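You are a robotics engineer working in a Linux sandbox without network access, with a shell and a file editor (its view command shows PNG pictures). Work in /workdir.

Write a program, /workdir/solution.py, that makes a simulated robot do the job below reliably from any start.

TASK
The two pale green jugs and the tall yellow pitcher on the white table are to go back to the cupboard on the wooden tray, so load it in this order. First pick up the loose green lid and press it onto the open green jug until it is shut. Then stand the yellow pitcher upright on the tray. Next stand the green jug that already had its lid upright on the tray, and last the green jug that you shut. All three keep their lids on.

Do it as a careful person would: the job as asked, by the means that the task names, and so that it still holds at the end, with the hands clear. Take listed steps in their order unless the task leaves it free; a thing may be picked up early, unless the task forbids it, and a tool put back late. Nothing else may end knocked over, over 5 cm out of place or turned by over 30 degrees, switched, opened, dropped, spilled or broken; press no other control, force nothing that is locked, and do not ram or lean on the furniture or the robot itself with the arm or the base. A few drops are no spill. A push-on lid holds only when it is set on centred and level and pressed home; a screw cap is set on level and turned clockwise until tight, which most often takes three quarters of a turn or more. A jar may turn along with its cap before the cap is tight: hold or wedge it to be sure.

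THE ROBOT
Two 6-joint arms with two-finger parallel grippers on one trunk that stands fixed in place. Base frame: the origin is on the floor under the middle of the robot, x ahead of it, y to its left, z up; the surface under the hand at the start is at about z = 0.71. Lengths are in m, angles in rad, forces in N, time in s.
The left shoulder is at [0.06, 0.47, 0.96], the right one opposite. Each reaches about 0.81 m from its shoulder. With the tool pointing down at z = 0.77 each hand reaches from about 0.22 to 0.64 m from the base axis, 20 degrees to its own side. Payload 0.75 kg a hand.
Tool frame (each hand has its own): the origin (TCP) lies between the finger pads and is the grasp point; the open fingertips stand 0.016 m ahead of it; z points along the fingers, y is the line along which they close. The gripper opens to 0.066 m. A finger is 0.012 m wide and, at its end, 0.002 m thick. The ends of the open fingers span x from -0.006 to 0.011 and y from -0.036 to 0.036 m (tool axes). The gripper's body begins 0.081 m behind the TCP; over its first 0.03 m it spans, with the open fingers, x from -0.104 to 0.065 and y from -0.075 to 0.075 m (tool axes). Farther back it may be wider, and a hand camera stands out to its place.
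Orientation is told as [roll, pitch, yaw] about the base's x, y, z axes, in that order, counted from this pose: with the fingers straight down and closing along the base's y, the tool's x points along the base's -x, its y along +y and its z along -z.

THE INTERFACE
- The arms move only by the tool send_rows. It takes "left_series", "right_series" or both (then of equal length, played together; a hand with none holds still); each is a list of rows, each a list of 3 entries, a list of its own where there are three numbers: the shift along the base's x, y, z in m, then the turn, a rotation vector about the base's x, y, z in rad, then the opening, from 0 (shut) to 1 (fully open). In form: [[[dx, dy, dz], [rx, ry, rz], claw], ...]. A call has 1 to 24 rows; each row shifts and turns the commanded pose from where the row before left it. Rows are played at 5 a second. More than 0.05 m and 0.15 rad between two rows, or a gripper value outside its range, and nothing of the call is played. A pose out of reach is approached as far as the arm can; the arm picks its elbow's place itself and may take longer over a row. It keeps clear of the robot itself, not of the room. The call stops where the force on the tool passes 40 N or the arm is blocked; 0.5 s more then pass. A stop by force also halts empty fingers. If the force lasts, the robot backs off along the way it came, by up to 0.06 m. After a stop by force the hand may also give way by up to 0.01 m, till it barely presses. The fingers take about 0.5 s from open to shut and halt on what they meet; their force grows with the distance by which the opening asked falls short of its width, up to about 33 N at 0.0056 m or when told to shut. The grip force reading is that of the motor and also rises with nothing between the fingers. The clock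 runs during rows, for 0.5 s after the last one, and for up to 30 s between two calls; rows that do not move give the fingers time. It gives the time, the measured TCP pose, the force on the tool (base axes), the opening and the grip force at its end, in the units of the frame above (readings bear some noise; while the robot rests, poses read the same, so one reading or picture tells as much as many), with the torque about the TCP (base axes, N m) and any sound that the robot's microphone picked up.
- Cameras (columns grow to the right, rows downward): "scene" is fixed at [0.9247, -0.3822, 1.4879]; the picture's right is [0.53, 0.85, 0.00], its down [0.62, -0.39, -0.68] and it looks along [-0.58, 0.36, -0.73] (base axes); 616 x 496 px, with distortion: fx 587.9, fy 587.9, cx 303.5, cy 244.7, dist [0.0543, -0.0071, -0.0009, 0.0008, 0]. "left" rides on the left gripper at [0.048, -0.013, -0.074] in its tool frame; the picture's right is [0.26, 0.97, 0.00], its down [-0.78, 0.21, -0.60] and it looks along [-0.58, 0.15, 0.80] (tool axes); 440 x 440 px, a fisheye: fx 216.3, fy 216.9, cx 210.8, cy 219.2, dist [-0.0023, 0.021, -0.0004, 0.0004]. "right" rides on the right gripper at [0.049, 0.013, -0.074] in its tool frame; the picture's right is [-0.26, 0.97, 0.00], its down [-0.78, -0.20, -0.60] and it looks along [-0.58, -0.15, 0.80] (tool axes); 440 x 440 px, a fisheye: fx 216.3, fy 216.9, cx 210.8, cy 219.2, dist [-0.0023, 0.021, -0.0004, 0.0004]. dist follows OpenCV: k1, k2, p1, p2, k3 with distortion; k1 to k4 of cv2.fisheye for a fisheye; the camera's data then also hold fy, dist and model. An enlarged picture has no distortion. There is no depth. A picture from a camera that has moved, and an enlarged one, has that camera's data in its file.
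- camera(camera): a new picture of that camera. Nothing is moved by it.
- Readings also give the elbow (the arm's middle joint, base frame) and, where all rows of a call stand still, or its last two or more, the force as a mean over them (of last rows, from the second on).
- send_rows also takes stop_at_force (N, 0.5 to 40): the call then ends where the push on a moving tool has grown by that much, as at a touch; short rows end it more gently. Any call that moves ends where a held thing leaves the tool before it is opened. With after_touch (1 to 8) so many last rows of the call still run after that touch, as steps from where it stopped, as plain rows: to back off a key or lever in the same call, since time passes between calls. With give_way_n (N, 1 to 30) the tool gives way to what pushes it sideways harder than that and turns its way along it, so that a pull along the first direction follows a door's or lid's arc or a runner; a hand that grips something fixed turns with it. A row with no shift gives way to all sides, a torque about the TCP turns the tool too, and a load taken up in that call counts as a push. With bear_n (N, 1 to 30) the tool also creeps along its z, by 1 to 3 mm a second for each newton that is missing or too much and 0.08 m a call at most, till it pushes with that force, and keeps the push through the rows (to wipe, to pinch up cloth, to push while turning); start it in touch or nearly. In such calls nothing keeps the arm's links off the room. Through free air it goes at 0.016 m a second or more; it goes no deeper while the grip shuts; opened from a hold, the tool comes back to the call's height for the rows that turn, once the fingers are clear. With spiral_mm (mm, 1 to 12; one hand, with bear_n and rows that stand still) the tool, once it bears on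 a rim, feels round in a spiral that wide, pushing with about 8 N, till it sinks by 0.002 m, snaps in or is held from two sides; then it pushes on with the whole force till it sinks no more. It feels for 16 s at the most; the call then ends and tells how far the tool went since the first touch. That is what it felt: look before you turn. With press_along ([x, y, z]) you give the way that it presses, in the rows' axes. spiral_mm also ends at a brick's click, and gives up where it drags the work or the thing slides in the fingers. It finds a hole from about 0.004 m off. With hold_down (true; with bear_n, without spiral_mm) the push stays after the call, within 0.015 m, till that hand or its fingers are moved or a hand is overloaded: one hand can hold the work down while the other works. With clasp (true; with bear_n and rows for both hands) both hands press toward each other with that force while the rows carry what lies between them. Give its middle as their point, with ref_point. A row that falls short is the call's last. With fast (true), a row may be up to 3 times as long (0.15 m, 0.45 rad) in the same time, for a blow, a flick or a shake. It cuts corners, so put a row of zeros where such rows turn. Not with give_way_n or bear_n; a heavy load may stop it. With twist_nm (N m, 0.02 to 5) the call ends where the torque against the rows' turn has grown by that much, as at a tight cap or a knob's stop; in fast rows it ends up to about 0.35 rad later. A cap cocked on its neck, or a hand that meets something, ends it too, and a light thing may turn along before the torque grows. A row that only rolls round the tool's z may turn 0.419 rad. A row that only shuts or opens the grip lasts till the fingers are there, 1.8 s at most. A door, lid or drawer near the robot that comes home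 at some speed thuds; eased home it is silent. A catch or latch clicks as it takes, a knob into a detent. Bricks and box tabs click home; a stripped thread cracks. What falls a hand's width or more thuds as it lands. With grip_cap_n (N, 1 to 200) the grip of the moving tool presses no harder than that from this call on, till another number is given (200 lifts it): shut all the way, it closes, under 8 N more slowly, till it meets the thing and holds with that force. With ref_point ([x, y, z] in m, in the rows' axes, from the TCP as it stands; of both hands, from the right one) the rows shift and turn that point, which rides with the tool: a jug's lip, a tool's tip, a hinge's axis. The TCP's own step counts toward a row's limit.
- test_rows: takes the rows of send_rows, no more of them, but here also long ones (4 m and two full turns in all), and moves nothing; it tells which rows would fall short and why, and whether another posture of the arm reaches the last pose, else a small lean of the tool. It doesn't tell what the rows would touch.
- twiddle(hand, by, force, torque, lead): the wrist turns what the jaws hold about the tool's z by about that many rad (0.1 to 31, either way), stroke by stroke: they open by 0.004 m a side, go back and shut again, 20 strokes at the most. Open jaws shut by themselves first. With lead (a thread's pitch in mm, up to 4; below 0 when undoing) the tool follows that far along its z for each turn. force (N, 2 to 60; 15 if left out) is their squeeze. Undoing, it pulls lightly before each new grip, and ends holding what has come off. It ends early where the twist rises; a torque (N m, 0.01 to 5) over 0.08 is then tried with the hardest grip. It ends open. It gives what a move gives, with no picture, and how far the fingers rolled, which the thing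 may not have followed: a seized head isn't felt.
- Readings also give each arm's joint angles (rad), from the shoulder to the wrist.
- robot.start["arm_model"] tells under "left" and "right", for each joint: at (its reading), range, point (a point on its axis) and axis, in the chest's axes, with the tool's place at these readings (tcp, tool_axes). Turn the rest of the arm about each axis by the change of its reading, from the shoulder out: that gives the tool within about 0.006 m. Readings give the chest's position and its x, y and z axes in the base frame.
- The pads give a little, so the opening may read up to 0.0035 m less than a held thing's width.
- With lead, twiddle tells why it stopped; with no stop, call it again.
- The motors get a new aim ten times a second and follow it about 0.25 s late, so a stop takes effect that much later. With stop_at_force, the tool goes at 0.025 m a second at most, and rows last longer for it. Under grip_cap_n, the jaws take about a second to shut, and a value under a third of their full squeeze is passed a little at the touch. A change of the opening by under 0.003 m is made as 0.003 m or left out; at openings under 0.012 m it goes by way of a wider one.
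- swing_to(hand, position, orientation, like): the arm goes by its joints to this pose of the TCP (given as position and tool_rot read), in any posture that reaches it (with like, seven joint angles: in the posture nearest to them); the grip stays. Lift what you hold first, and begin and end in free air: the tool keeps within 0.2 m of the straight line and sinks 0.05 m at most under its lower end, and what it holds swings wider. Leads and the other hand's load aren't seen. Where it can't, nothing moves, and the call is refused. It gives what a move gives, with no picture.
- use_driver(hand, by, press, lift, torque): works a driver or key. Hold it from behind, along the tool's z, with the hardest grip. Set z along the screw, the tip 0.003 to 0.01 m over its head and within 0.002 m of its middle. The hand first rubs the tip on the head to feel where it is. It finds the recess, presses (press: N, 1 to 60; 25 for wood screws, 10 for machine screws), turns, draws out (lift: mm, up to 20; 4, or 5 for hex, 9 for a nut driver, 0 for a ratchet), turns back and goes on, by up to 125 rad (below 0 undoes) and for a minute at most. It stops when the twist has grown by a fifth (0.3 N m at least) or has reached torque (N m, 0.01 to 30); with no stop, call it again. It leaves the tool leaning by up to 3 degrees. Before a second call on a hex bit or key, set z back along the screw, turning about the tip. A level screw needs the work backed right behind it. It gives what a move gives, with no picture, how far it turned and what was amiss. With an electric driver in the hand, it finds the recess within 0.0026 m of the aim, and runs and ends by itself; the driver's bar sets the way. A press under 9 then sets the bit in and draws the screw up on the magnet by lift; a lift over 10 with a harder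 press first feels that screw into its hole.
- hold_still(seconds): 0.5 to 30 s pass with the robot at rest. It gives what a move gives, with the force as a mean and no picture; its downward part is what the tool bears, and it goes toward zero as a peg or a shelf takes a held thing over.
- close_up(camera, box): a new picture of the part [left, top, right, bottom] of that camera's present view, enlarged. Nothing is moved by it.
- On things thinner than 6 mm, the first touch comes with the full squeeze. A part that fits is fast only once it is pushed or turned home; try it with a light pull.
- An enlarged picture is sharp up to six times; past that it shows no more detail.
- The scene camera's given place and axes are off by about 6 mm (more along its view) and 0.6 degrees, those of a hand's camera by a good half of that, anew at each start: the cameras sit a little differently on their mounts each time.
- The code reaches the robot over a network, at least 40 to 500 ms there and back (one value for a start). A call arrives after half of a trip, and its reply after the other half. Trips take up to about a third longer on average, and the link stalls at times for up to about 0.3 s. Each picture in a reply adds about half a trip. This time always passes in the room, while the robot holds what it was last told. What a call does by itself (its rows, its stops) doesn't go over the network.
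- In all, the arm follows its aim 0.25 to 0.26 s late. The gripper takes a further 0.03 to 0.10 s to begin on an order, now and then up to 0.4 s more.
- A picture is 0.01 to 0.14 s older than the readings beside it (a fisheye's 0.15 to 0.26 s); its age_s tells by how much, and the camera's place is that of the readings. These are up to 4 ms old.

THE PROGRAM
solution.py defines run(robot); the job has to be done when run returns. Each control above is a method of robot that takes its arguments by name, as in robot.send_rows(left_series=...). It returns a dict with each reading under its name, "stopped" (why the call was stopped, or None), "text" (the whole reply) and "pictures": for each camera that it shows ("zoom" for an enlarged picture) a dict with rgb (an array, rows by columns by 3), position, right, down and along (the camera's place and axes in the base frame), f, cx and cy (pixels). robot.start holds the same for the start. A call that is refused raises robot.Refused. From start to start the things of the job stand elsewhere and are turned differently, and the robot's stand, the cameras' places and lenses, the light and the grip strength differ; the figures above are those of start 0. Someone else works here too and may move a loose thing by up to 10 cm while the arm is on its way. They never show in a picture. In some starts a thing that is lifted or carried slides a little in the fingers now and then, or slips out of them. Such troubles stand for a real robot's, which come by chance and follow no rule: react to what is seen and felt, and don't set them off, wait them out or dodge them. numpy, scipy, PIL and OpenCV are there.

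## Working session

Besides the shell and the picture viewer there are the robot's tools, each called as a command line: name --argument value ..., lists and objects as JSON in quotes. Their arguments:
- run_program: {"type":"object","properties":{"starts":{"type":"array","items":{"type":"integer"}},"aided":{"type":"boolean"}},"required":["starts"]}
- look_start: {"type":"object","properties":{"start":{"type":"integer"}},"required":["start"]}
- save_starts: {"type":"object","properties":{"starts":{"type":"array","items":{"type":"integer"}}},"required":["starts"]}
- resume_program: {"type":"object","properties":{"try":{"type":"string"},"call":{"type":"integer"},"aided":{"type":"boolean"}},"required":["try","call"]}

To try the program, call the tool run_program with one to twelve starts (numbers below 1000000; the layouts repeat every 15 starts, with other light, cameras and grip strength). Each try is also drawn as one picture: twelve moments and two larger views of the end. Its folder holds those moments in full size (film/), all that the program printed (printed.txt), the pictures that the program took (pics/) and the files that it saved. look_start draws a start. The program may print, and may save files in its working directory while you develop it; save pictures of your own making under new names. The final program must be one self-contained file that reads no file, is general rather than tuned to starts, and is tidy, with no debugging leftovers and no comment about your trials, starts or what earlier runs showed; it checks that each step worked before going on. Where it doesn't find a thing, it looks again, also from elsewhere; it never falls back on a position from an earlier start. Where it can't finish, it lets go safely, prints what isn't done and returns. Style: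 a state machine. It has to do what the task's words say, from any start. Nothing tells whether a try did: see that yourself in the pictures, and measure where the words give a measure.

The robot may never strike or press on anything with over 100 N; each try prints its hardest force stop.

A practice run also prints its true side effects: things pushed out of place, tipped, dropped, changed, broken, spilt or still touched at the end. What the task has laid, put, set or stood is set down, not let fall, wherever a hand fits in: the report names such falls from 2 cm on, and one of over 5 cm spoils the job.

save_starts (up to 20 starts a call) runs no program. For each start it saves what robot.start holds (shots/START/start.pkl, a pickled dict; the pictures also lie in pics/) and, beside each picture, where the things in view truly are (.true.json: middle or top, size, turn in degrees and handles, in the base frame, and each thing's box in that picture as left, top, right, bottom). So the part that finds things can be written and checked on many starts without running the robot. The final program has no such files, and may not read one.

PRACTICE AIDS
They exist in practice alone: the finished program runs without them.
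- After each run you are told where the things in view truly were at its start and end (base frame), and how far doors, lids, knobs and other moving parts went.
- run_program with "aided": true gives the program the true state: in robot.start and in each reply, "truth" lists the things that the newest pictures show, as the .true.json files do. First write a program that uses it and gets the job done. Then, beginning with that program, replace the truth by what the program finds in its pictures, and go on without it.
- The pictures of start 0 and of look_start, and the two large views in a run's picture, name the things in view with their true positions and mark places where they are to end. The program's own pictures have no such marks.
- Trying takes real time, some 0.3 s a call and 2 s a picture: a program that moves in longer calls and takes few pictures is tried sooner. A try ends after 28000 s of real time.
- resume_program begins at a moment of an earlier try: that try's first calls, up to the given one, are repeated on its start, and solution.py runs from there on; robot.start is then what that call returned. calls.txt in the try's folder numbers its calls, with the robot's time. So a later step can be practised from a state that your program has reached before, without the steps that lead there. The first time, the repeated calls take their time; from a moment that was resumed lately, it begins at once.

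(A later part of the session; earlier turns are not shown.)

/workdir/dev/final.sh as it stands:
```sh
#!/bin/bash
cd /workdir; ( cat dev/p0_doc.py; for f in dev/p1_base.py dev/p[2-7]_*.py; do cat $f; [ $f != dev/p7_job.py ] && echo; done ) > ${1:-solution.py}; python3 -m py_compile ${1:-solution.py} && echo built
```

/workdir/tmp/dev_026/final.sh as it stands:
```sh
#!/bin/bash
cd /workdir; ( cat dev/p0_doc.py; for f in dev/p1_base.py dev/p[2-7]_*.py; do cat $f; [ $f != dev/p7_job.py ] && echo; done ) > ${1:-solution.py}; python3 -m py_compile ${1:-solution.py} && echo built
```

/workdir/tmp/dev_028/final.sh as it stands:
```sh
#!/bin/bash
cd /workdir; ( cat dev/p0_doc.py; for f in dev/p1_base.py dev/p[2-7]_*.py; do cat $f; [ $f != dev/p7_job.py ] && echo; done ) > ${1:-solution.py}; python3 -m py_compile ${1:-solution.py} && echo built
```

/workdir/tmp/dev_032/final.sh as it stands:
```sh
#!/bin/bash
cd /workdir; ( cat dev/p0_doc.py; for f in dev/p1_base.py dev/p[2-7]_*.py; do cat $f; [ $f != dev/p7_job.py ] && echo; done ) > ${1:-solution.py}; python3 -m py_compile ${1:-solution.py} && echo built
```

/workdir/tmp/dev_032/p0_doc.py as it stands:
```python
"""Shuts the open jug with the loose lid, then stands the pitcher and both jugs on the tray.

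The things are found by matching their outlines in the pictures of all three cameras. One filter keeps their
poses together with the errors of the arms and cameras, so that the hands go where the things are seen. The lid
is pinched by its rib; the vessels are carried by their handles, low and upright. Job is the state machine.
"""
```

View /workdir/runs/033_start3002/film.png

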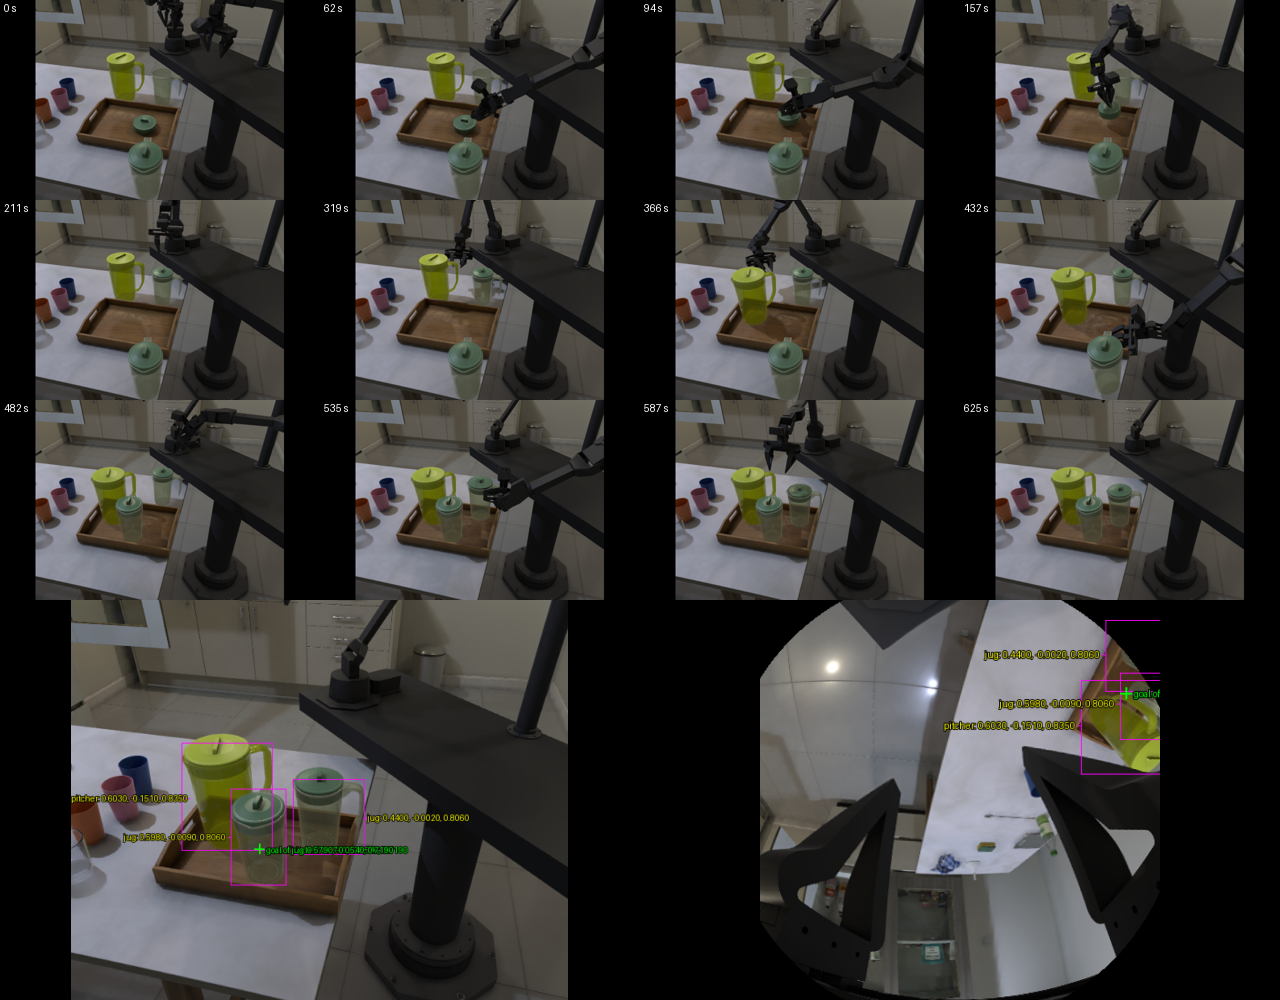

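```bash
cd /workdir; cat dev/p3_shapes.py dev/p4_see.py
```

```text
# ---------------------------------------------------------------- what the things look like
# A vessel's frame stands under its axis with x toward the handle; the lid's x runs along its rib.

class Part:
    """A convex piece of a thing, the colour cue that marks its outline, and whether it shows the thing's turn."""

    def __init__(self, vertices, cue, pointer=False):
        self.vertices = np.asarray(vertices, float)
        self.cue, self.pointer = cue, pointer


def lathe(*profile, count=60):
    a = np.linspace(0, 2 * np.pi, count, endpoint=False)
    return np.vstack([np.c_[r * np.cos(a), r * np.sin(a), np.full(count, z)] for r, z in profile])


def slab(half_width, *outline):
    return np.array([(x, y, z) for x, z in outline for y in (-half_width, half_width)])


def handle(cue, *sections):
    """Pieces between cross-sections, each given as half width, outer corner and inner corner."""
    return [Part(np.vstack([slab(*a), slab(*b)]), cue, True) for a, b in zip(sections, sections[1:])]


def green_lid(z):
    return Part(lathe((0.0517, z + 0.028), (0.0517, z + 0.034)), 'green')


TRAY_HALF = np.array([0.2, 0.14])
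TRAY_FLOOR = 0.009
LID_SEAT = 0.147
JUG_RIM = 0.1726
JUG = [Part(lathe((0.0388, 0), (0.0401, 0.008), (0.050, 0.165)), 'tint')] + handle(
    'tint', (0.0104, (0.05, 0.169), (0.05, 0.154)), (0.0104, (0.0804, 0.169), (0.075, 0.154)),
    (0.0104, (0.097, 0.1535), (0.0872, 0.150)), (0.0104, (0.0972, 0.105), (0.0914, 0.105)),
    (0.0053, (0.091, 0.0587), (0.0841, 0.0587)))
SHAPES = {
    'tray': [Part(np.vstack([slab(0.138, (-0.199, 0), (0.199, 0)), slab(0.14, (-0.2, 0.0434), (0.2, 0.0434))]), 'wood')]
    + [Part(np.vstack([slab(0.14, (0.2 * s, 0.0434), (0.189 * s, 0.0434)),
                       slab(0.065, (0.2 * s, 0.062), (0.189 * s, 0.062))]), 'wood') for s in (-1, 1)],
    'lid': [green_lid(0), Part(lathe((0.0488, 0), (0.0495, 0.028)), 'green'),
            Part(slab(0.005, (-0.017, 0.038), (-0.017, 0.052), (0.017, 0.052), (0.017, 0.038)), 'shade', True)],
    'open jug': [Part(lathe((0.0522, JUG_RIM)), 'rim')] + JUG,
    'shut jug': [green_lid(LID_SEAT)] + JUG,
    'pitcher': [Part(lathe((0.0687, 0.232), (0.0687, 0.238), (0.066, 0.2417)), 'yellow'),
                Part(lathe((0.048, 0), (0.0548, 0.008), (0.0682, 0.228)), 'yellow'),
                Part([(-0.077, 0, 0.231), (-0.062, 0.028, 0.231), (-0.062, -0.028, 0.231), (-0.064, 0, 0.19)],
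                     'yellow')]
    + handle('yellow', (0.0102, (0.064, 0.2236), (0.064, 0.2105)), (0.0102, (0.1006, 0.2236), (0.095, 0.2105)),
             (0.0102, (0.1188, 0.207), (0.107, 0.203)), (0.0102, (0.113, 0.115), (0.1045, 0.115)),
             (0.0102, (0.0888, 0.0678), (0.0833, 0.0693)), (0.0102, (0.058, 0.0505), (0.058, 0.0541))),
}
DISCS = {'lid': (0.0517, 0.033), 'open jug': (0.0522, JUG_RIM), 'shut jug': (0.0517, LID_SEAT + 0.032),
         'pitcher': (0.0687, 0.236)}  # radius and height of the round top


def fingers(opening, grown=False):
    """The two finger blades in the tool frame; grown, they also cover their carriages."""
    sections = [(0.016, (-0.0015, 0.0082), (0, 0.002)), (-0.04, (-0.021, 0.0197), (0.0053, 0.0255))]
    if grown:
        sections += [(-0.045, (-0.021, 0.02), (0.002, 0.036)), (-0.07, (-0.021, 0.02), (0.0, 0.036))]
    blade = np.array([(x, y + opening / 2, z) for z, xs, ys in sections for x in xs for y in ys])
    return [Part(blade * [1, s, 1], 'dark') for s in (-1, 1)]


def arm_balls(side, q, opening):
    """Balls that cover an arm (centres, radii): 16 for the fingers, the rest of the hand, 9 from the wrist back."""
    hand = np.array(
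        [(x, s * (opening / 2 + y), z, r) for x, y, z, r in (
            (0.003, 0.001, 0.012, 0.005), (0.002, 0.004, -0.003, 0.007), (-0.006, 0.010, -0.02, 0.008),
            (0.008, 0.010, -0.02, 0.008), (-0.011, 0.016, -0.04, 0.011), (0.01, 0.016, -0.04, 0.011),
            (-0.006, 0.02, -0.062, 0.016), (0.006, 0.02, -0.062, 0.016)) for s in (-1, 1)]
        + [(x, y, -0.098, 0.02) for y in (-0.059, -0.03, 0, 0.03, 0.059) for x in (-0.008, 0.008)]
        + [(-0.085, 0, -0.105, 0.034), (-0.045, 0, -0.12, 0.02), (0.054, 0.014 * MIRROR[side], -0.082, 0.014),
           (0, 0, -0.13, 0.032), (0, 0, -0.165, 0.032)])
    tool, elbow, wrist = limbs(side, q)
    links = [wrist + (elbow - wrist) * t for t in np.linspace(0, 1, 7)] \
        + [elbow + (shoulder(side) - elbow) * t for t in (0.2, 0.4)]
    centres = np.concatenate([tool(hand[:, :3]), np.stack(links, -2)], -2)
    return centres, np.r_[hand[:, 3], np.full(len(links), 0.04)]

# ---------------------------------------------------------------- reading pictures

CUES = {  # weights on log R, G, B; the step across an outline that counts as clear; how true the shape is (m)
    'wood': ((1.0, -1.0, 0.0), 0.15, 0.0006),
    'green': ((-1.0, 1.0, 0.0), 0.10, 0.0003),
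    'yellow': ((-0.5, 1.0, -0.5), 0.15, 0.0010),
    'tint': ((-0.58, 1.0, -0.42), 0.035, 0.0012),
    'rim': ((-0.2, 0.9, -0.2), 0.04, 0.0004),
    'shade': ((0.3, 0.4, 0.3), 0.12, 0.0008),
    'dark': ((-0.3, -0.4, -0.3), 0.35, 0.0006),
}
PALE = 3.5  # the tint of a jug's wall stays under this; lids and the pitcher lie above it


class View:
    """A picture with its camera; side names the hand that carries the camera, if any."""

    def __init__(self, picture, side=None):
        self.rgb = cv2.GaussianBlur(picture['rgb'].astype(np.float32), (0, 0), 0.6)
        u, _, vt = np.linalg.svd(np.array([picture[k] for k in ('right', 'down', 'along')], float).T)
        self.given = self.camera = Pose(picture['position'], u @ vt)
        self.side = side
        self.focal = np.array([picture['f'], picture.get('fy', picture['f'])])
        self.centre = np.array([picture['cx'], picture['cy']])
        self.fisheye = picture.get('model') == 'fisheye'
        self.dist = picture.get('dist')
        self.size = np.array(self.rgb.shape[1::-1])
        self.screens = []
        self.balls = np.zeros((0, 3)), np.zeros(0)

    def project(self, points):
        """Pixels of points; those out of sight land far outside the picture."""
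        q = self.camera.inverse()(points)
        if self.fisheye:
            radius = norm(q[..., :2]) + 1e-12
            angle = np.arctan2(radius, q[..., 2])
            bent = angle * np.polyval([*self.dist[::-1], 1], angle ** 2)
            xy = q[..., :2] * (np.where(angle < 1.05, bent, 10 * angle) / radius)[..., None]
        else:
            xy = q[..., :2] / np.maximum(q[..., 2:], 1e-4)
            if self.dist is not None:
                k1, k2, p1, p2, k3 = self.dist
                x, y = np.moveaxis(np.clip(xy, -1.5, 1.5), -1, 0)
                r2 = x * x + y * y
                gain = 1 + r2 * (k1 + r2 * (k2 + r2 * k3))
                xy = np.stack([x * gain + 2 * p1 * x * y + p2 * (r2 + 2 * x * x),
                               y * gain + 2 * p2 * x * y + p1 * (r2 + 2 * y * y)], -1)
        return xy * self.focal + self.centre

    def shows(self, pixels, margin=4):
        return np.all((pixels >= margin) & (pixels <= self.size - 1 - margin), axis=-1)

    def behind_robot(self, points):
        """Which points the robot's own fingers (screens) or links (balls) hide."""
        rays = unit(points - self.camera.p)
        centres, radii = self.balls[0] - self.camera.p, self.balls[1]
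        along = rays @ centres.T
        hidden = ((along > 0) & (along < norm(points - self.camera.p)[:, None])
                  & (norm(centres) ** 2 - along ** 2 < radii ** 2)).any(1)
        for vertices in self.screens:
            hidden |= (rays @ silhouette(vertices, self.camera.p)[1].T).min(1) > -0.03
        return hidden

    def colours(self, pixels):
        flat = np.clip(pixels, -5, 2000).astype(np.float32).reshape(len(pixels), -1, 2)
        out = cv2.remap(self.rgb, flat, None, cv2.INTER_LINEAR, borderMode=cv2.BORDER_REPLICATE)
        return out.reshape(pixels.shape[:-1] + (3,))


def logs(colours):
    return np.log(colours + 8.0)


def cue_value(log_colours, cue):
    return log_colours @ (np.array(CUES[cue][0], np.float32) / CUES[cue][1])


def edge_score(cue, inner, middle, outer):
    """How much three log colours across a line look like the outline of that cue (0 to 1)."""
    if cue == 'rim':  # a bright line against a dark ground, the end of a faint tint against a light one
        rises = cue_value(middle - inner, cue), cue_value(middle - outer, cue)
        pale = np.maximum(cue_value(inner, 'tint'), cue_value(middle, 'tint')) < PALE
        tinge = cue_value(middle - outer, 'tint') * pale
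        step = np.maximum(0.7 * np.minimum(*rises) + 0.3 * np.maximum(*rises), 1.6 * tinge)
    else:
        step = cue_value(inner - outer, cue)
    return 1 - 1 / (1 + (step if cue == 'shade' else np.maximum(step, 0)) ** 2)


def silhouette(vertices, eye):
    """Indices of a convex part's outline as seen from eye, and the inward normals of its sight cone."""
    rays = unit(vertices - eye)
    axis = unit(rays.mean(0))
    side = unit(np.cross(axis, [0.3, 0.9, 0.1]))
    flat = np.c_[rays @ side, rays @ np.cross(axis, side)] / np.maximum(rays @ axis, 0.02)[:, None]
    ring = cv2.convexHull((flat * 1000).astype(np.float32), returnPoints=False)[:, 0]
    walls = unit(np.cross(rays[ring], rays[np.roll(ring, -1)]))
    return ring, walls * np.sign(np.sum(walls @ axis))


class Outline:
    """Sample points (in the thing's frame) on the visible outline of one part, and how many more are hidden."""

    def __init__(self, name, part, points, inward, hidden):
        self.name, self.part, self.points, self.inward, self.hidden = name, part, points, inward, hidden


def outlines(view, scene, wanted, gap=1.0):
    """The outlines of the wanted things in a scene, which maps names to (parts, pose).

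    Points within gap pixels of something that hides them are left out."""
    eye = view.camera.p
    cones = []
    for name, (parts, pose) in scene.items():
        for part in parts:
            vertices = pose(part.vertices)
            cones.append((name, part, vertices, *silhouette(vertices, eye)))
    found = []
    for index, (name, part, vertices, ring, walls) in enumerate(cones):
        if name not in wanted:
            continue
        a, b = vertices[ring], vertices[np.roll(ring, -1)]
        along = np.r_[0, np.cumsum(norm(unit(a - eye) - unit(b - eye)) * view.focal[0])]
        spacing = np.clip(4.0, along[-1] / 160, along[-1] / 12)
        at = np.arange(spacing / 2, along[-1], spacing)
        edge = np.searchsorted(along, at) - 1
        points = a[edge] + (b[edge] - a[edge]) * ((at - along[edge]) / np.diff(along)[edge])[:, None]
        local = scene[name][1].inverse()(points)
        rays = unit(points - eye)
        own = np.ones(len(points), bool)
        free = view.shows(view.project(points))
        if part.cue == 'dark':
            own &= local[:, 2] > -0.032  # only the blades have straight edges
        else:
            free &= ~view.behind_robot(points)
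        if part.cue == 'rim':
            own &= local[:, 0] > -0.038  # the spout breaks the circle
        for other_index, (other_name, other, other_vertices, _, other_walls) in enumerate(cones):
            if other_index == index or part.cue == 'dark':
                continue
            yields = other_name == name and other.pointer and other_index > index  # a shared edge counts once
            depth = ((rays * view.focal[0] - 2 * yields * walls[edge]) @ other_walls.T).min(1)
            blends = other.cue == part.cue or part.cue == 'tint'
            if other_name == name:
                own &= ~(blends & (depth > (-1 if other.pointer else -gap)))
            elif other.cue != 'dark':
                nearer = norm(other_vertices.mean(0) - eye) < norm(points - eye)
                free &= ~((blends | nearer & (other.cue not in ('wood', 'rim'))) & (depth > -gap))
        keep = own & free
        if own.any():
            found.append(Outline(name, part, local[keep], walls[edge[keep]], np.sum(own & ~free)))
    return found


def edge_profiles(view, outline, pose, reach):
    """Edge scores and colours on short lines that cross the outline from inside to outside."""
    cue = outline.part.cue
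    points = pose(outline.points)
    pixels = view.project(points)
    tangent = unit(view.project(points + 1e-5 * unit(np.cross(outline.inward, points - view.camera.p))) - pixels)
    normal = tangent[:, ::-1] * [1, -1]
    normal *= -np.sign(np.sum(normal * (view.project(points + 1e-5 * outline.inward) - pixels), 1))[:, None]
    gap = max(2, int(round(0.002 * view.focal[0] / np.median(norm(points - view.camera.p))))) if cue == 'rim' else 2
    steps = np.arange(-reach - gap - 1, reach + gap + 2)
    colours = view.colours(pixels[:, None, None] + steps[:, None, None] * normal[:, None, None]
                           + np.array([-1.6, 0, 1.6])[:, None] * tangent[:, None, None]).mean(2)
    value = logs(colours)
    value = value[:, :-2] / 4 + value[:, 1:-1] / 2 + value[:, 2:] / 4
    score = edge_score(cue, value[:, :-2 * gap], value[:, gap:-gap], value[:, 2 * gap:])
    return pixels, normal, score, colours[:, gap + 1:-gap - 1]


def match_edges(view, outline, pose, reach):
    """For each outline point: the picture's nearest clear edge, its normal, and its score."""
    pixels, normal, score, colours = edge_profiles(view, outline, pose, reach + 4)
    steps = np.arange(-reach - 4, reach + 5)
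    rows = np.arange(len(pixels))
    best = 4 + np.argmax((score * np.exp(-0.5 * (steps / (1.5 * reach)) ** 2))[:, 4:-4], 1)
    near = rows[:, None], best[:, None] + np.arange(-4, 5)
    if outline.part.cue in ('rim', 'shade'):
        mass = score[near] ** 2 + 1e-9
        offset = mass @ np.arange(-4, 5) / mass.sum(1)
    else:
        inner, outer = colours[near][:, :2].mean(1), colours[near][:, -2:].mean(1)
        mix = np.einsum('nkc,nc->nk', colours[near] - outer[:, None], inner - outer)
        offset = np.clip(mix[:, 1:-1] / (norm(inner - outer)[:, None] ** 2 + 1), -0.1, 1.1).sum(1) - 3.5
    return pixels + normal * (steps[best] + offset)[:, None], normal, score[rows, best]


def edge_misses(view, outline, pose, match):
    """The points, their misses in pixels, the misses' slopes by a shift of each point, and the expected miss."""
    target, normal, _ = match
    points = pose(outline.points)
    pixels = view.project(points + 1e-5 * np.eye(4, 3, -1)[:, None])
    slope = np.sum((pixels[1:] - pixels[0]) * normal, 2).T / 1e-5
    sigma = np.hypot(0.5, norm(slope) * CUES[outline.part.cue][2])
    return points, np.sum((pixels[0] - target) * normal, 1), slope, sigma


def overhead(view, z, cell):
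    """The picture laid out on the level plane at height z: ground points, colours, and where it is valid."""
    ground = np.stack(np.broadcast_arrays(np.arange(0.1, 1.0, cell)[:, None], np.arange(-0.7, 0.7, cell), z), -1)
    pixels = view.project(ground)
    return ground, view.colours(pixels), view.shows(pixels, 1)


def disc_candidates(view, shape, foot, allowed, count=4):
    """The likeliest places (x, y) of a thing's round top."""
    cell = 0.0025
    (radius, height), cue = DISCS[shape], SHAPES[shape][0].cue
    ground, colours, valid = overhead(view, foot + height, cell)
    value = np.where(valid[..., None], logs(cv2.GaussianBlur(colours, (0, 0), 0.7)), np.nan)
    total = np.zeros(valid.shape, np.float32)
    for a in np.linspace(0, 2 * np.pi, 36, endpoint=False):
        shifts = np.rint(-np.outer(radius + np.array([-0.006, 0, 0.006]), [np.cos(a), np.sin(a)]) / cell).astype(int)
        total += np.nan_to_num(edge_score(cue, *(np.roll(value, s, (0, 1)) for s in shifts)))
    total = cv2.GaussianBlur(total, (0, 0), 0.8) * allowed(ground)
    places = []
    for _ in range(count):
        best = np.unravel_index(np.argmax(total), total.shape)
        if total[best] > 7:
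            places.append(ground[best][:2])
        total[norm(ground - ground[best]) < 0.02] = 0
    return places


def tray_candidate(view):
    """The place and turn at which the tray's rectangle covers the most wood."""
    cell = 0.01
    ground, colours, valid = overhead(view, TABLE_Z + 0.03, cell)
    wood = np.where((cue_value(logs(colours), 'wood') > 1.3) & (colours[..., 1] > colours[..., 2]), 1, -0.3) * valid
    offsets = np.stack(np.meshgrid(*[np.arange(-25, 26) * cell] * 2, indexing='ij'), -1)
    options = []
    for yaw in np.radians(np.arange(-90, 90, 4)):
        inside = np.all(np.abs(offsets @ rot_z(yaw)[:2, :2]) < TRAY_HALF + 0.003, -1)
        cover = cv2.filter2D(wood.astype(np.float32), -1, inside / inside.sum(), borderType=cv2.BORDER_CONSTANT)
        options.append((cover.max(), *ground[np.unravel_index(np.argmax(cover), cover.shape)][:2], yaw))
    cover, *place = max(options)
    return place if cover > 0.25 else None


def turn_scores(view, scene, name, yaws):
    """For each yaw, the length of the handle's or rib's outline that lies on edges, less the length that does not."""
    parts, pose = scene[name]
    others = {n: entry for n, entry in scene.items() if n != name and norm(entry[1].p - pose.p) < 0.35}
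    per_metre = view.focal[0] / norm(pose.p + [0, 0, 0.1] - view.camera.p)
    reach = int(np.clip(0.002 * per_metre, 1, 4))
    scores = np.zeros(len(yaws))
    for i, yaw in enumerate(yaws):
        turned = Pose(pose.p, rot_z(yaw))
        for outline in outlines(view, {**others, name: (parts, turned)}, [name], 3 + 0.004 * per_metre):
            if outline.part.pointer and len(outline.points):
                scores[i] += np.sum(edge_profiles(view, outline, turned, reach)[2].max(1) - 0.35) * 4 / per_metre
    return scores
```

```bash
cd /workdir; dev/final.sh; awk 'length>120{print FNR}' solution.py; wc -l solution.py; grep -n "open(\|pickle\|truth\|import os\|imwrite\|time\.\|print(" solution.py; python3 -m pyflakes solution.py 2>&1 | head; grep -n -i "trial\|earlier run\|start [0-9]\|debug\|TODO" solution.py; cp solution.py tmp/final_034.py; python3 -c "
s=[612075,733141,844202,955263,166324,277385,388446,499507,600568,711629,822690,933751]
print([x%15 for x in s])"
```

```text
built
1732 solution.py
1333:                print(f'{state.value}: {setback}')
1337:            print('Not done:', STEPS[name])
python3.13: No module named pyflakes
[0, 1, 2, 3, 4, 5, 6, 7, 13, 14, 0, 1]
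```

run_program --starts '[612075,733141,844202,955263,166324,277385,388446,499507,600563,711624,822685,933746]' --aided false

```text
start 612075: the program ran to its end; ended at 434 s after 250 calls; force stops 0; side effects: none; picture: runs/034_start612075/film.png
truly, at the start (base frame, m): jug middle [0.38, -0.235, 0.797], turned -90.0 degrees; pitcher middle [0.589, -0.225, 0.826], turned -90.0 degrees; tray top [0.49, -0.005, 0.719], turned 0.0 degrees; jug middle [0.35, 0.243, 0.797], turned 164.0 degrees; jug lid middle [0.344, 0.224, 0.882], turned 164.0 degrees; pitcher lid middle [0.61, -0.225, 0.938], turned -90.0 degrees; jug lid middle [0.43, -0.005, 0.745], turned -90.0 degrees; wooden tray middle [0.49, -0.005, 0.741], turned 0.0 degrees
truly, at the end (base frame, m): jug middle [0.356, -0.074, 0.806], turned -58.0 degrees; pitcher middle [0.593, -0.044, 0.835], turned -77.0 degrees; tray top [0.49, -0.005, 0.719], turned 0.0 degrees; jug middle [0.458, 0.069, 0.806], turned -135.0 degrees

start 733141: the program ran to its end; ended at 386 s after 264 calls; force stops 0; side effects: none; picture: runs/034_start733141/film.png
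truly, at the start (base frame, m): jug middle [0.43, -0.374, 0.797], turned -90.0 degrees; pitcher middle [0.639, -0.364, 0.826], turned -90.0 degrees; tray top [0.54, -0.144, 0.719], turned 0.0 degrees; jug middle [0.402, 0.113, 0.797], turned 146.0 degrees; jug lid middle [0.391, 0.097, 0.882], turned 146.0 degrees; pitcher lid middle [0.66, -0.364, 0.938], turned -90.0 degrees; jug lid middle [0.48, -0.144, 0.745], turned -90.0 degrees; wooden tray middle [0.54, -0.144, 0.741], turned 0.0 degrees
truly, at the end (base frame, m): jug middle [0.405, -0.212, 0.806], turned -61.0 degrees; pitcher middle [0.623, -0.197, 0.835], turned -51.0 degrees; tray top [0.54, -0.144, 0.719], turned 0.0 degrees; jug middle [0.52, -0.064, 0.806], turned 168.0 degrees

start 844202: the program ran to its end; ended at 384 s after 256 calls; force stops 0; side effects: none; picture: runs/034_start844202/film.png
truly, at the start (base frame, m): jug middle [0.338, -0.14, 0.797], turned -135.0 degrees; pitcher middle [0.493, -0.281, 0.826], turned -135.0 degrees; tray top [0.578, -0.055, 0.719], turned -45.0 degrees; jug middle [0.662, 0.242, 0.797], turned -34.0 degrees; jug lid middle [0.536, -0.013, 0.745], turned -135.0 degrees; pitcher lid middle [0.508, -0.296, 0.938], turned -135.0 degrees; jug lid middle [0.672, 0.258, 0.882], turned -34.0 degrees; wooden tray middle [0.578, -0.055, 0.741], turned -45.0 degrees
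truly, at the end (base frame, m): jug middle [0.441, -0.001, 0.806], turned -124.0 degrees; pitcher middle [0.603, -0.158, 0.835], turned -75.0 degrees; tray top [0.578, -0.055, 0.719], turned -45.0 degrees; jug middle [0.596, -0.008, 0.806], turned -34.0 degrees

start 955263: the program ran to its end; ended at 392 s after 251 calls; force stops 0; side effects: none; picture: runs/034_start955263/film.png
truly, at the start (base frame, m): jug middle [0.43, -0.272, 0.797], turned -90.0 degrees; pitcher middle [0.639, -0.262, 0.826], turned -90.0 degrees; tray top [0.54, -0.042, 0.719], turned 0.0 degrees; jug middle [0.391, 0.214, 0.797], turned -105.0 degrees; jug lid middle [0.41, 0.209, 0.882], turned -105.0 degrees; jug lid middle [0.48, -0.042, 0.745], turned -90.0 degrees; pitcher lid middle [0.66, -0.262, 0.938], turned -90.0 degrees; wooden tray middle [0.54, -0.042, 0.741], turned 0.0 degrees
truly, at the end (base frame, m): jug middle [0.407, -0.111, 0.806], turned -65.0 degrees; pitcher middle [0.619, -0.084, 0.835], turned -77.0 degrees; tray top [0.54, -0.042, 0.719], turned 0.0 degrees; jug middle [0.502, 0.024, 0.806], turned -104.0 degrees

start 166324: the program ran to its end; ended at 447 s after 249 calls; force stops 0; side effects: none; picture: runs/034_start166324/film.png
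truly, at the start (base frame, m): jug middle [0.431, -0.328, 0.797], turned -90.0 degrees; pitcher middle [0.639, -0.318, 0.826], turned -90.0 degrees; jug middle [0.402, 0.233, 0.797], turned -67.0 degrees; jug lid middle [0.42, 0.241, 0.882], turned -67.0 degrees; pitcher lid middle [0.66, -0.318, 0.938], turned -90.0 degrees; jug lid middle [0.48, -0.098, 0.745], turned -90.0 degrees; wooden tray middle [0.54, -0.098, 0.741], turned 0.0 degrees
truly, at the end (base frame, m): jug middle [0.404, -0.163, 0.806], turned -76.0 degrees; pitcher middle [0.639, -0.146, 0.835], turned -75.0 degrees; tray top [0.54, -0.098, 0.719], turned 0.0 degrees; jug middle [0.526, -0.034, 0.806], turned -97.0 degrees

start 277385: the program ran to its end; ended at 401 s after 258 calls; force stops 0; side effects: none; picture: runs/034_start277385/film.png
truly, at the start (base frame, m): jug middle [0.43, -0.39, 0.797], turned -90.0 degrees; pitcher middle [0.639, -0.38, 0.826], turned -90.0 degrees; tray top [0.54, -0.16, 0.719], turned 0.0 degrees; jug middle [0.422, 0.142, 0.797], turned 143.0 degrees; jug lid middle [0.41, 0.127, 0.882], turned 143.0 degrees; jug lid middle [0.48, -0.16, 0.745], turned -90.0 degrees; pitcher lid middle [0.66, -0.38, 0.938], turned -90.0 degrees; wooden tray middle [0.54, -0.16, 0.741], turned 0.0 degrees
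truly, at the end (base frame, m): jug middle [0.412, -0.228, 0.806], turned -60.0 degrees; pitcher middle [0.646, -0.208, 0.835], turned -77.0 degrees; jug middle [0.551, -0.085, 0.806], turned 135.0 degrees; jug lid middle [0.429, -0.218, 0.891], turned -46.0 degrees

start 388446: the program ran to its end; ended at 410 s after 278 calls; force stops 0; side effects: none; picture: runs/034_start388446/film.png
truly, at the start (base frame, m): jug middle [0.38, -0.237, 0.797], turned -90.0 degrees; pitcher middle [0.589, -0.227, 0.826], turned -90.0 degrees; tray top [0.49, -0.007, 0.719], turned 0.0 degrees; jug middle [0.322, 0.268, 0.797], turned 114.0 degrees; pitcher lid middle [0.61, -0.227, 0.938], turned -90.0 degrees; jug lid middle [0.304, 0.26, 0.882], turned 114.0 degrees; jug lid middle [0.43, -0.007, 0.745], turned -90.0 degrees; wooden tray middle [0.49, -0.007, 0.741], turned 0.0 degrees
truly, at the end (base frame, m): jug middle [0.357, -0.074, 0.806], turned -60.0 degrees; pitcher middle [0.571, -0.054, 0.835], turned -62.0 degrees; tray top [0.49, -0.007, 0.719], turned 0.0 degrees; jug middle [0.486, 0.06, 0.806], turned 114.0 degrees

start 499507: the program ran to its end; ended at 369 s after 259 calls; force stops 0; side effects: none; picture: runs/034_start499507/film.png
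truly, at the start (base frame, m): jug middle [0.302, -0.095, 0.797], turned -135.0 degrees; pitcher middle [0.456, -0.235, 0.826], turned -135.0 degrees; tray top [0.542, -0.01, 0.719], turned -45.0 degrees; jug middle [0.611, 0.333, 0.797], turned 129.0 degrees; pitcher lid middle [0.471, -0.25, 0.938], turned -135.0 degrees; jug lid middle [0.499, 0.033, 0.745], turned -135.0 degrees; jug lid middle [0.596, 0.32, 0.882], turned 129.0 degrees; wooden tray middle [0.542, -0.01, 0.741], turned -45.0 degrees
truly, at the end (base frame, m): jug middle [0.406, 0.045, 0.806], turned -124.0 degrees; pitcher middle [0.57, -0.11, 0.835], turned -75.0 degrees; tray top [0.542, -0.01, 0.719], turned -45.0 degrees; jug middle [0.582, 0.063, 0.806], turned 127.0 degrees

start 600563: the program ran to its end; ended at 396 s after 256 calls; force stops 0; side effects: none; picture: runs/034_start600563/film.png
truly, at the start (base frame, m): jug middle [0.43, -0.334, 0.797], turned -90.0 degrees; pitcher middle [0.639, -0.324, 0.826], turned -90.0 degrees; tray top [0.54, -0.104, 0.719], turned 0.0 degrees; jug middle [0.374, 0.235, 0.797], turned 159.0 degrees; jug lid middle [0.367, 0.217, 0.882], turned 159.0 degrees; pitcher lid middle [0.66, -0.324, 0.938], turned -90.0 degrees; jug lid middle [0.48, -0.104, 0.745], turned -90.0 degrees; wooden tray middle [0.54, -0.104, 0.741], turned 0.0 degrees
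truly, at the end (base frame, m): jug middle [0.403, -0.168, 0.806], turned -76.0 degrees; pitcher middle [0.64, -0.148, 0.835], turned -75.0 degrees; tray top [0.54, -0.104, 0.719], turned 0.0 degrees; jug middle [0.54, -0.026, 0.806], turned 174.0 degrees

start 711624: the program ran to its end; ended at 396 s after 258 calls; force stops 0; side effects: none; picture: runs/034_start711624/film.png
truly, at the start (base frame, m): jug middle [0.43, -0.394, 0.797], turned -90.0 degrees; pitcher middle [0.639, -0.384, 0.826], turned -90.0 degrees; tray top [0.54, -0.164, 0.719], turned 0.0 degrees; jug middle [0.393, 0.135, 0.797], turned -132.0 degrees; jug lid middle [0.407, 0.122, 0.882], turned -132.0 degrees; pitcher lid middle [0.66, -0.384, 0.938], turned -90.0 degrees; jug lid middle [0.48, -0.164, 0.745], turned -90.0 degrees; wooden tray middle [0.54, -0.164, 0.741], turned 0.0 degrees
truly, at the end (base frame, m): jug middle [0.406, -0.239, 0.806], turned -39.0 degrees; pitcher middle [0.628, -0.22, 0.835], turned -32.0 degrees; jug middle [0.498, -0.106, 0.806], turned -82.0 degrees; jug lid middle [0.419, -0.224, 0.891], turned -21.0 degrees

start 822685: the program ran to its end; ended at 385 s after 254 calls; force stops 0; side effects: none; picture: runs/034_start822685/film.png
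truly, at the start (base frame, m): jug middle [0.431, -0.303, 0.797], turned -90.0 degrees; pitcher middle [0.639, -0.293, 0.826], turned -90.0 degrees; tray top [0.54, -0.073, 0.719], turned 0.0 degrees; jug middle [0.386, 0.225, 0.797], turned -46.0 degrees; jug lid middle [0.4, 0.238, 0.882], turned -46.0 degrees; jug lid middle [0.48, -0.073, 0.745], turned -90.0 degrees; pitcher lid middle [0.66, -0.293, 0.938], turned -90.0 degrees; wooden tray middle [0.54, -0.073, 0.741], turned 0.0 degrees
truly, at the end (base frame, m): jug middle [0.403, -0.137, 0.806], turned -65.0 degrees; pitcher middle [0.642, -0.115, 0.835], turned -75.0 degrees; tray top [0.54, -0.073, 0.719], turned 0.0 degrees; jug middle [0.513, 0.004, 0.806], turned -159.0 degrees

start 933746: the program ran to its end; ended at 415 s after 247 calls; force stops 0; side effects: none; picture: runs/034_start933746/film.png
truly, at the start (base frame, m): jug middle [0.296, -0.101, 0.797], turned -135.0 degrees; pitcher middle [0.45, -0.241, 0.826], turned -135.0 degrees; tray top [0.536, -0.016, 0.719], turned -45.0 degrees; jug middle [0.692, 0.332, 0.797], turned 111.0 degrees; pitcher lid middle [0.465, -0.256, 0.938], turned -135.0 degrees; jug lid middle [0.494, 0.027, 0.745], turned -135.0 degrees; wooden tray middle [0.536, -0.016, 0.741], turned -45.0 degrees; jug lid middle [0.674, 0.325, 0.882], turned 111.0 degrees
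truly, at the end (base frame, m): jug middle [0.396, 0.038, 0.806], turned -123.0 degrees; pitcher middle [0.559, -0.117, 0.835], turned -76.0 degrees; tray top [0.536, -0.016, 0.719], turned -45.0 degrees; jug middle [0.583, 0.041, 0.806], turned 89.0 degrees
```

```bash
cd /workdir; ls runs/034_start612075 runs/034_start612075/film; head -20 runs/034_start612075/calls.txt; wc -c runs/034_*/printed.txt; grep -c -i snap runs/034_*/calls.txt; python3 -c "
s=[104727,215743,326759,437762,548782,659801,760812,871828,982844,193847,204862,315881]
print([x%15 for x in s])"
```

```text
runs/034_start612075:
calls.txt
film
film.png
pics
printed.txt
solution.py

runs/034_start612075/film:
00_0s.png
01_35s.png
02_68s.png
03_98s.png
04_133s.png
05_179s.png
06_229s.png
07_289s.png
08_332s.png
09_364s.png
10_395s.png
11_434s.png
1 4.7 s send_rows
2 8.7 s send_rows
3 9.7 s swing_to
4 14.6 s send_rows
5 17.1 s send_rows
6 18.1 s swing_to
7 18.4 s camera
8 23.1 s close_up
9 24.2 s close_up
10 25.6 s close_up
11 26.9 s close_up
12 28.2 s close_up
13 29.0 s close_up
14 34.8 s send_rows
15 35.1 s camera
16 36.7 s camera
17 42.9 s send_rows
18 47.3 s send_rows
19 47.6 s camera
20 48.9 s camera
0 runs/034_start166324/printed.txt
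0 runs/034_start277385/printed.txt
0 runs/034_start388446/printed.txt
0 runs/034_start499507/printed.txt
0 runs/034_start600563/printed.txt
0 runs/034_start612075/printed.txt
0 runs/034_start711624/printed.txt
0 runs/034_start733141/printed.txt
0 runs/034_start822685/printed.txt
0 runs/034_start844202/printed.txt
0 runs/034_start933746/printed.txt
0 runs/034_start955263/printed.txt
0 total
runs/034_start166324/calls.txt:0
runs/034_start277385/calls.txt:0
runs/034_start388446/calls.txt:0
runs/034_start499507/calls.txt:0
runs/034_start600563/calls.txt:0
runs/034_start612075/calls.txt:0
runs/034_start711624/calls.txt:0
runs/034_start733141/calls.txt:0
runs/034_start822685/calls.txt:0
runs/034_start844202/calls.txt:0
runs/034_start933746/calls.txt:0
runs/034_start955263/calls.txt:0
[12, 13, 14, 2, 7, 11, 12, 13, 14, 2, 7, 11]
```

run_program --starts '[104727,215743,326759,437762,548782,659801,760812,871828,982844,193847,204862,315881]' --aided false

```text
start 104727: the program ran to its end; ended at 441 s after 242 calls; force stops 0; side effects: none; picture: runs/035_start104727/film.png
truly, at the start (base frame, m): jug middle [0.43, -0.333, 0.797], turned -90.0 degrees; pitcher middle [0.639, -0.323, 0.826], turned -90.0 degrees; tray top [0.54, -0.103, 0.719], turned 0.0 degrees; jug middle [0.414, 0.158, 0.797], turned 8.0 degrees; jug lid middle [0.411, 0.177, 0.882], turned 8.0 degrees; pitcher lid middle [0.66, -0.323, 0.938], turned -90.0 degrees; jug lid middle [0.48, -0.103, 0.745], turned -90.0 degrees; wooden tray middle [0.54, -0.103, 0.741], turned 0.0 degrees
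truly, at the end (base frame, m): jug middle [0.403, -0.173, 0.806], turned -60.0 degrees; pitcher middle [0.641, -0.147, 0.835], turned -76.0 degrees; tray top [0.54, -0.103, 0.719], turned 0.0 degrees; jug middle [0.551, -0.057, 0.806], turned -26.0 degrees

start 215743: the program ran to its end; ended at 373 s after 251 calls; force stops 0; side effects: none; picture: runs/035_start215743/film.png
truly, at the start (base frame, m): jug middle [0.43, -0.298, 0.797], turned -90.0 degrees; pitcher middle [0.639, -0.288, 0.826], turned -90.0 degrees; tray top [0.54, -0.068, 0.719], turned 0.0 degrees; jug middle [0.394, 0.232, 0.797], turned -127.0 degrees; jug lid middle [0.409, 0.22, 0.882], turned -127.0 degrees; jug lid middle [0.48, -0.068, 0.745], turned -90.0 degrees; pitcher lid middle [0.66, -0.288, 0.938], turned -90.0 degrees; wooden tray middle [0.54, -0.068, 0.741], turned 0.0 degrees
truly, at the end (base frame, m): jug middle [0.405, -0.136, 0.806], turned -60.0 degrees; pitcher middle [0.639, -0.109, 0.835], turned -81.0 degrees; tray top [0.54, -0.068, 0.719], turned 0.0 degrees; jug middle [0.501, 0.0, 0.806], turned -113.0 degrees

start 326759: the program ran to its end; ended at 483 s after 260 calls; force stops 0; side effects: none; picture: runs/035_start326759/film.png
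truly, at the start (base frame, m): jug middle [0.381, -0.261, 0.797], turned -90.0 degrees; pitcher middle [0.589, -0.251, 0.826], turned -90.0 degrees; tray top [0.49, -0.031, 0.719], turned 0.0 degrees; jug middle [0.369, 0.238, 0.797], turned 46.0 degrees; jug lid middle [0.355, 0.252, 0.882], turned 46.0 degrees; jug lid middle [0.43, -0.031, 0.745], turned -90.0 degrees; wooden tray middle [0.49, -0.031, 0.741], turned 0.0 degrees; pitcher lid middle [0.61, -0.251, 0.938], turned -90.0 degrees
truly, at the end (base frame, m): jug middle [0.352, -0.097, 0.806], turned -65.0 degrees; pitcher middle [0.572, -0.078, 0.835], turned -63.0 degrees; tray top [0.49, -0.031, 0.719], turned 0.0 degrees; jug middle [0.487, 0.034, 0.806], turned 102.0 degrees

start 437762: the program ran to its end; ended at 403 s after 285 calls; force stops 0; side effects: none; picture: runs/035_start437762/film.png
truly, at the start (base frame, m): jug middle [0.338, -0.14, 0.797], turned -135.0 degrees; pitcher middle [0.493, -0.281, 0.826], turned -135.0 degrees; tray top [0.578, -0.055, 0.719], turned -45.0 degrees; jug middle [0.661, 0.242, 0.797], turned -34.0 degrees; pitcher lid middle [0.508, -0.295, 0.938], turned -135.0 degrees; jug lid middle [0.536, -0.013, 0.745], turned -135.0 degrees; jug lid middle [0.672, 0.258, 0.882], turned -34.0 degrees; wooden tray middle [0.578, -0.055, 0.741], turned -45.0 degrees
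truly, at the end (base frame, m): jug middle [0.437, -0.002, 0.806], turned -120.0 degrees; pitcher middle [0.602, -0.157, 0.835], turned -76.0 degrees; tray top [0.578, -0.055, 0.719], turned -45.0 degrees; jug middle [0.597, -0.01, 0.806], turned -33.0 degrees

start 548782: the program ran to its end; ended at 357 s after 244 calls; force stops 0; side effects: none; picture: runs/035_start548782/film.png
truly, at the start (base frame, m): jug middle [0.302, -0.095, 0.797], turned -135.0 degrees; pitcher middle [0.456, -0.235, 0.826], turned -135.0 degrees; tray top [0.542, -0.01, 0.719], turned -45.0 degrees; jug middle [0.611, 0.333, 0.797], turned 129.0 degrees; pitcher lid middle [0.471, -0.25, 0.938], turned -135.0 degrees; jug lid middle [0.596, 0.32, 0.882], turned 129.0 degrees; jug lid middle [0.499, 0.033, 0.745], turned -135.0 degrees; wooden tray middle [0.542, -0.01, 0.741], turned -45.0 degrees
truly, at the end (base frame, m): jug middle [0.402, 0.043, 0.806], turned -124.0 degrees; pitcher middle [0.565, -0.111, 0.835], turned -75.0 degrees; tray top [0.542, -0.01, 0.719], turned -45.0 degrees; jug middle [0.584, 0.06, 0.806], turned 128.0 degrees

start 659801: the program ran to its end; ended at 413 s after 256 calls; force stops 0; side effects: none; picture: runs/035_start659801/film.png
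truly, at the start (base frame, m): jug middle [0.296, -0.101, 0.797], turned -135.0 degrees; pitcher middle [0.45, -0.241, 0.826], turned -135.0 degrees; tray top [0.536, -0.016, 0.719], turned -45.0 degrees; jug middle [0.692, 0.332, 0.797], turned 111.0 degrees; pitcher lid middle [0.465, -0.256, 0.938], turned -135.0 degrees; jug lid middle [0.494, 0.027, 0.745], turned -135.0 degrees; wooden tray middle [0.536, -0.016, 0.741], turned -45.0 degrees; jug lid middle [0.674, 0.325, 0.882], turned 111.0 degrees
truly, at the end (base frame, m): jug middle [0.395, 0.04, 0.806], turned -126.0 degrees; pitcher middle [0.559, -0.117, 0.835], turned -77.0 degrees; tray top [0.536, -0.016, 0.719], turned -45.0 degrees; jug middle [0.583, 0.04, 0.806], turned 89.0 degrees

start 760812: the program ran to its end; ended at 482 s after 260 calls; force stops 0; side effects: none; picture: runs/035_start760812/film.png
truly, at the start (base frame, m): jug middle [0.43, -0.333, 0.797], turned -90.0 degrees; pitcher middle [0.639, -0.323, 0.826], turned -90.0 degrees; tray top [0.54, -0.103, 0.719], turned 0.0 degrees; jug middle [0.414, 0.158, 0.797], turned 8.0 degrees; jug lid middle [0.411, 0.177, 0.882], turned 8.0 degrees; pitcher lid middle [0.66, -0.323, 0.938], turned -90.0 degrees; jug lid middle [0.48, -0.103, 0.745], turned -90.0 degrees; wooden tray middle [0.54, -0.103, 0.741], turned 0.0 degrees
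truly, at the end (base frame, m): jug middle [0.405, -0.168, 0.806], turned -77.0 degrees; pitcher middle [0.62, -0.147, 0.835], turned -75.0 degrees; jug middle [0.501, -0.04, 0.806], turned -106.0 degrees

start 871828: the program ran to its end; ended at 370 s after 249 calls; force stops 0; side effects: none; picture: runs/035_start871828/film.png
truly, at the start (base frame, m): jug middle [0.43, -0.298, 0.797], turned -90.0 degrees; pitcher middle [0.639, -0.288, 0.826], turned -90.0 degrees; tray top [0.54, -0.068, 0.719], turned 0.0 degrees; jug middle [0.394, 0.232, 0.797], turned -127.0 degrees; jug lid middle [0.409, 0.22, 0.882], turned -127.0 degrees; pitcher lid middle [0.66, -0.288, 0.938], turned -90.0 degrees; jug lid middle [0.48, -0.068, 0.745], turned -90.0 degrees; wooden tray middle [0.54, -0.068, 0.741], turned 0.0 degrees
truly, at the end (base frame, m): jug middle [0.408, -0.136, 0.806], turned -62.0 degrees; pitcher middle [0.641, -0.11, 0.835], turned -76.0 degrees; tray top [0.54, -0.068, 0.719], turned 0.0 degrees; jug middle [0.502, 0.003, 0.806], turned -110.0 degrees

start 982844: the program ran to its end; ended at 364 s after 262 calls; force stops 0; side effects: none; picture: runs/035_start982844/film.png
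truly, at the start (base frame, m): jug middle [0.38, -0.261, 0.797], turned -90.0 degrees; pitcher middle [0.589, -0.251, 0.826], turned -90.0 degrees; tray top [0.49, -0.031, 0.719], turned 0.0 degrees; jug middle [0.369, 0.238, 0.797], turned 46.0 degrees; jug lid middle [0.355, 0.252, 0.882], turned 46.0 degrees; jug lid middle [0.43, -0.031, 0.745], turned -90.0 degrees; pitcher lid middle [0.61, -0.251, 0.938], turned -90.0 degrees; wooden tray middle [0.49, -0.031, 0.741], turned 0.0 degrees
truly, at the end (base frame, m): jug middle [0.356, -0.096, 0.806], turned -58.0 degrees; pitcher middle [0.574, -0.082, 0.835], turned -61.0 degrees; tray top [0.49, -0.031, 0.719], turned 0.0 degrees; jug middle [0.49, 0.033, 0.806], turned 104.0 degrees

start 193847: the program ran to its end; ended at 847 s after 350 calls; force stops 0; side effects: none; picture: runs/035_start193847/film.png
truly, at the start (base frame, m): jug middle [0.338, -0.14, 0.797], turned -135.0 degrees; pitcher middle [0.493, -0.281, 0.826], turned -135.0 degrees; tray top [0.578, -0.055, 0.719], turned -45.0 degrees; jug middle [0.662, 0.242, 0.797], turned -34.0 degrees; pitcher lid middle [0.508, -0.296, 0.938], turned -135.0 degrees; jug lid middle [0.536, -0.013, 0.745], turned -135.0 degrees; wooden tray middle [0.578, -0.055, 0.741], turned -45.0 degrees; jug lid middle [0.672, 0.258, 0.882], turned -34.0 degrees
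truly, at the end (base frame, m): jug middle [0.338, -0.14, 0.797], turned -135.0 degrees; pitcher middle [0.493, -0.281, 0.826], turned -135.0 degrees; tray top [0.578, -0.055, 0.719], turned -45.0 degrees; jug middle [0.662, 0.242, 0.797], turned -34.0 degrees; pitcher lid middle [0.508, -0.296, 0.938], turned -135.0 degrees
survey: could not make out the lid
survey: could not make out the lid
survey: could not make out the lid
Not done: press the loose lid onto the open jug
Not done: stand the pitcher on the tray
Not done: stand the jug that had its lid on the tray
Not done: stand the jug that was open on the tray

start 204862: the program ran to its end; ended at 394 s after 271 calls; force stops 0; side effects: none; picture: runs/035_start204862/film.png
truly, at the start (base frame, m): jug middle [0.302, -0.095, 0.797], turned -135.0 degrees; pitcher middle [0.456, -0.235, 0.826], turned -135.0 degrees; tray top [0.542, -0.01, 0.719], turned -45.0 degrees; jug middle [0.611, 0.333, 0.797], turned 129.0 degrees; pitcher lid middle [0.471, -0.25, 0.938], turned -135.0 degrees; jug lid middle [0.499, 0.033, 0.745], turned -135.0 degrees; jug lid middle [0.596, 0.32, 0.882], turned 129.0 degrees; wooden tray middle [0.542, -0.01, 0.741], turned -45.0 degrees
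truly, at the end (base frame, m): jug middle [0.405, 0.044, 0.806], turned -128.0 degrees; pitcher middle [0.573, -0.106, 0.835], turned -74.0 degrees; tray top [0.542, -0.01, 0.719], turned -45.0 degrees; jug middle [0.584, 0.06, 0.806], turned 127.0 degrees

start 315881: the program ran to its end; ended at 359 s after 254 calls; force stops 0; side effects: none; picture: runs/035_start315881/film.png
truly, at the start (base frame, m): jug middle [0.296, -0.101, 0.797], turned -135.0 degrees; pitcher middle [0.45, -0.241, 0.826], turned -135.0 degrees; tray top [0.536, -0.015, 0.719], turned -45.0 degrees; jug middle [0.692, 0.332, 0.797], turned 111.0 degrees; pitcher lid middle [0.465, -0.256, 0.938], turned -135.0 degrees; jug lid middle [0.494, 0.027, 0.745], turned -135.0 degrees; wooden tray middle [0.536, -0.015, 0.741], turned -45.0 degrees
truly, at the end (base frame, m): jug middle [0.401, 0.042, 0.806], turned -124.0 degrees; pitcher middle [0.565, -0.116, 0.835], turned -75.0 degrees; tray top [0.536, -0.015, 0.719], turned -45.0 degrees; jug middle [0.585, 0.044, 0.806], turned 87.0 degrees
```

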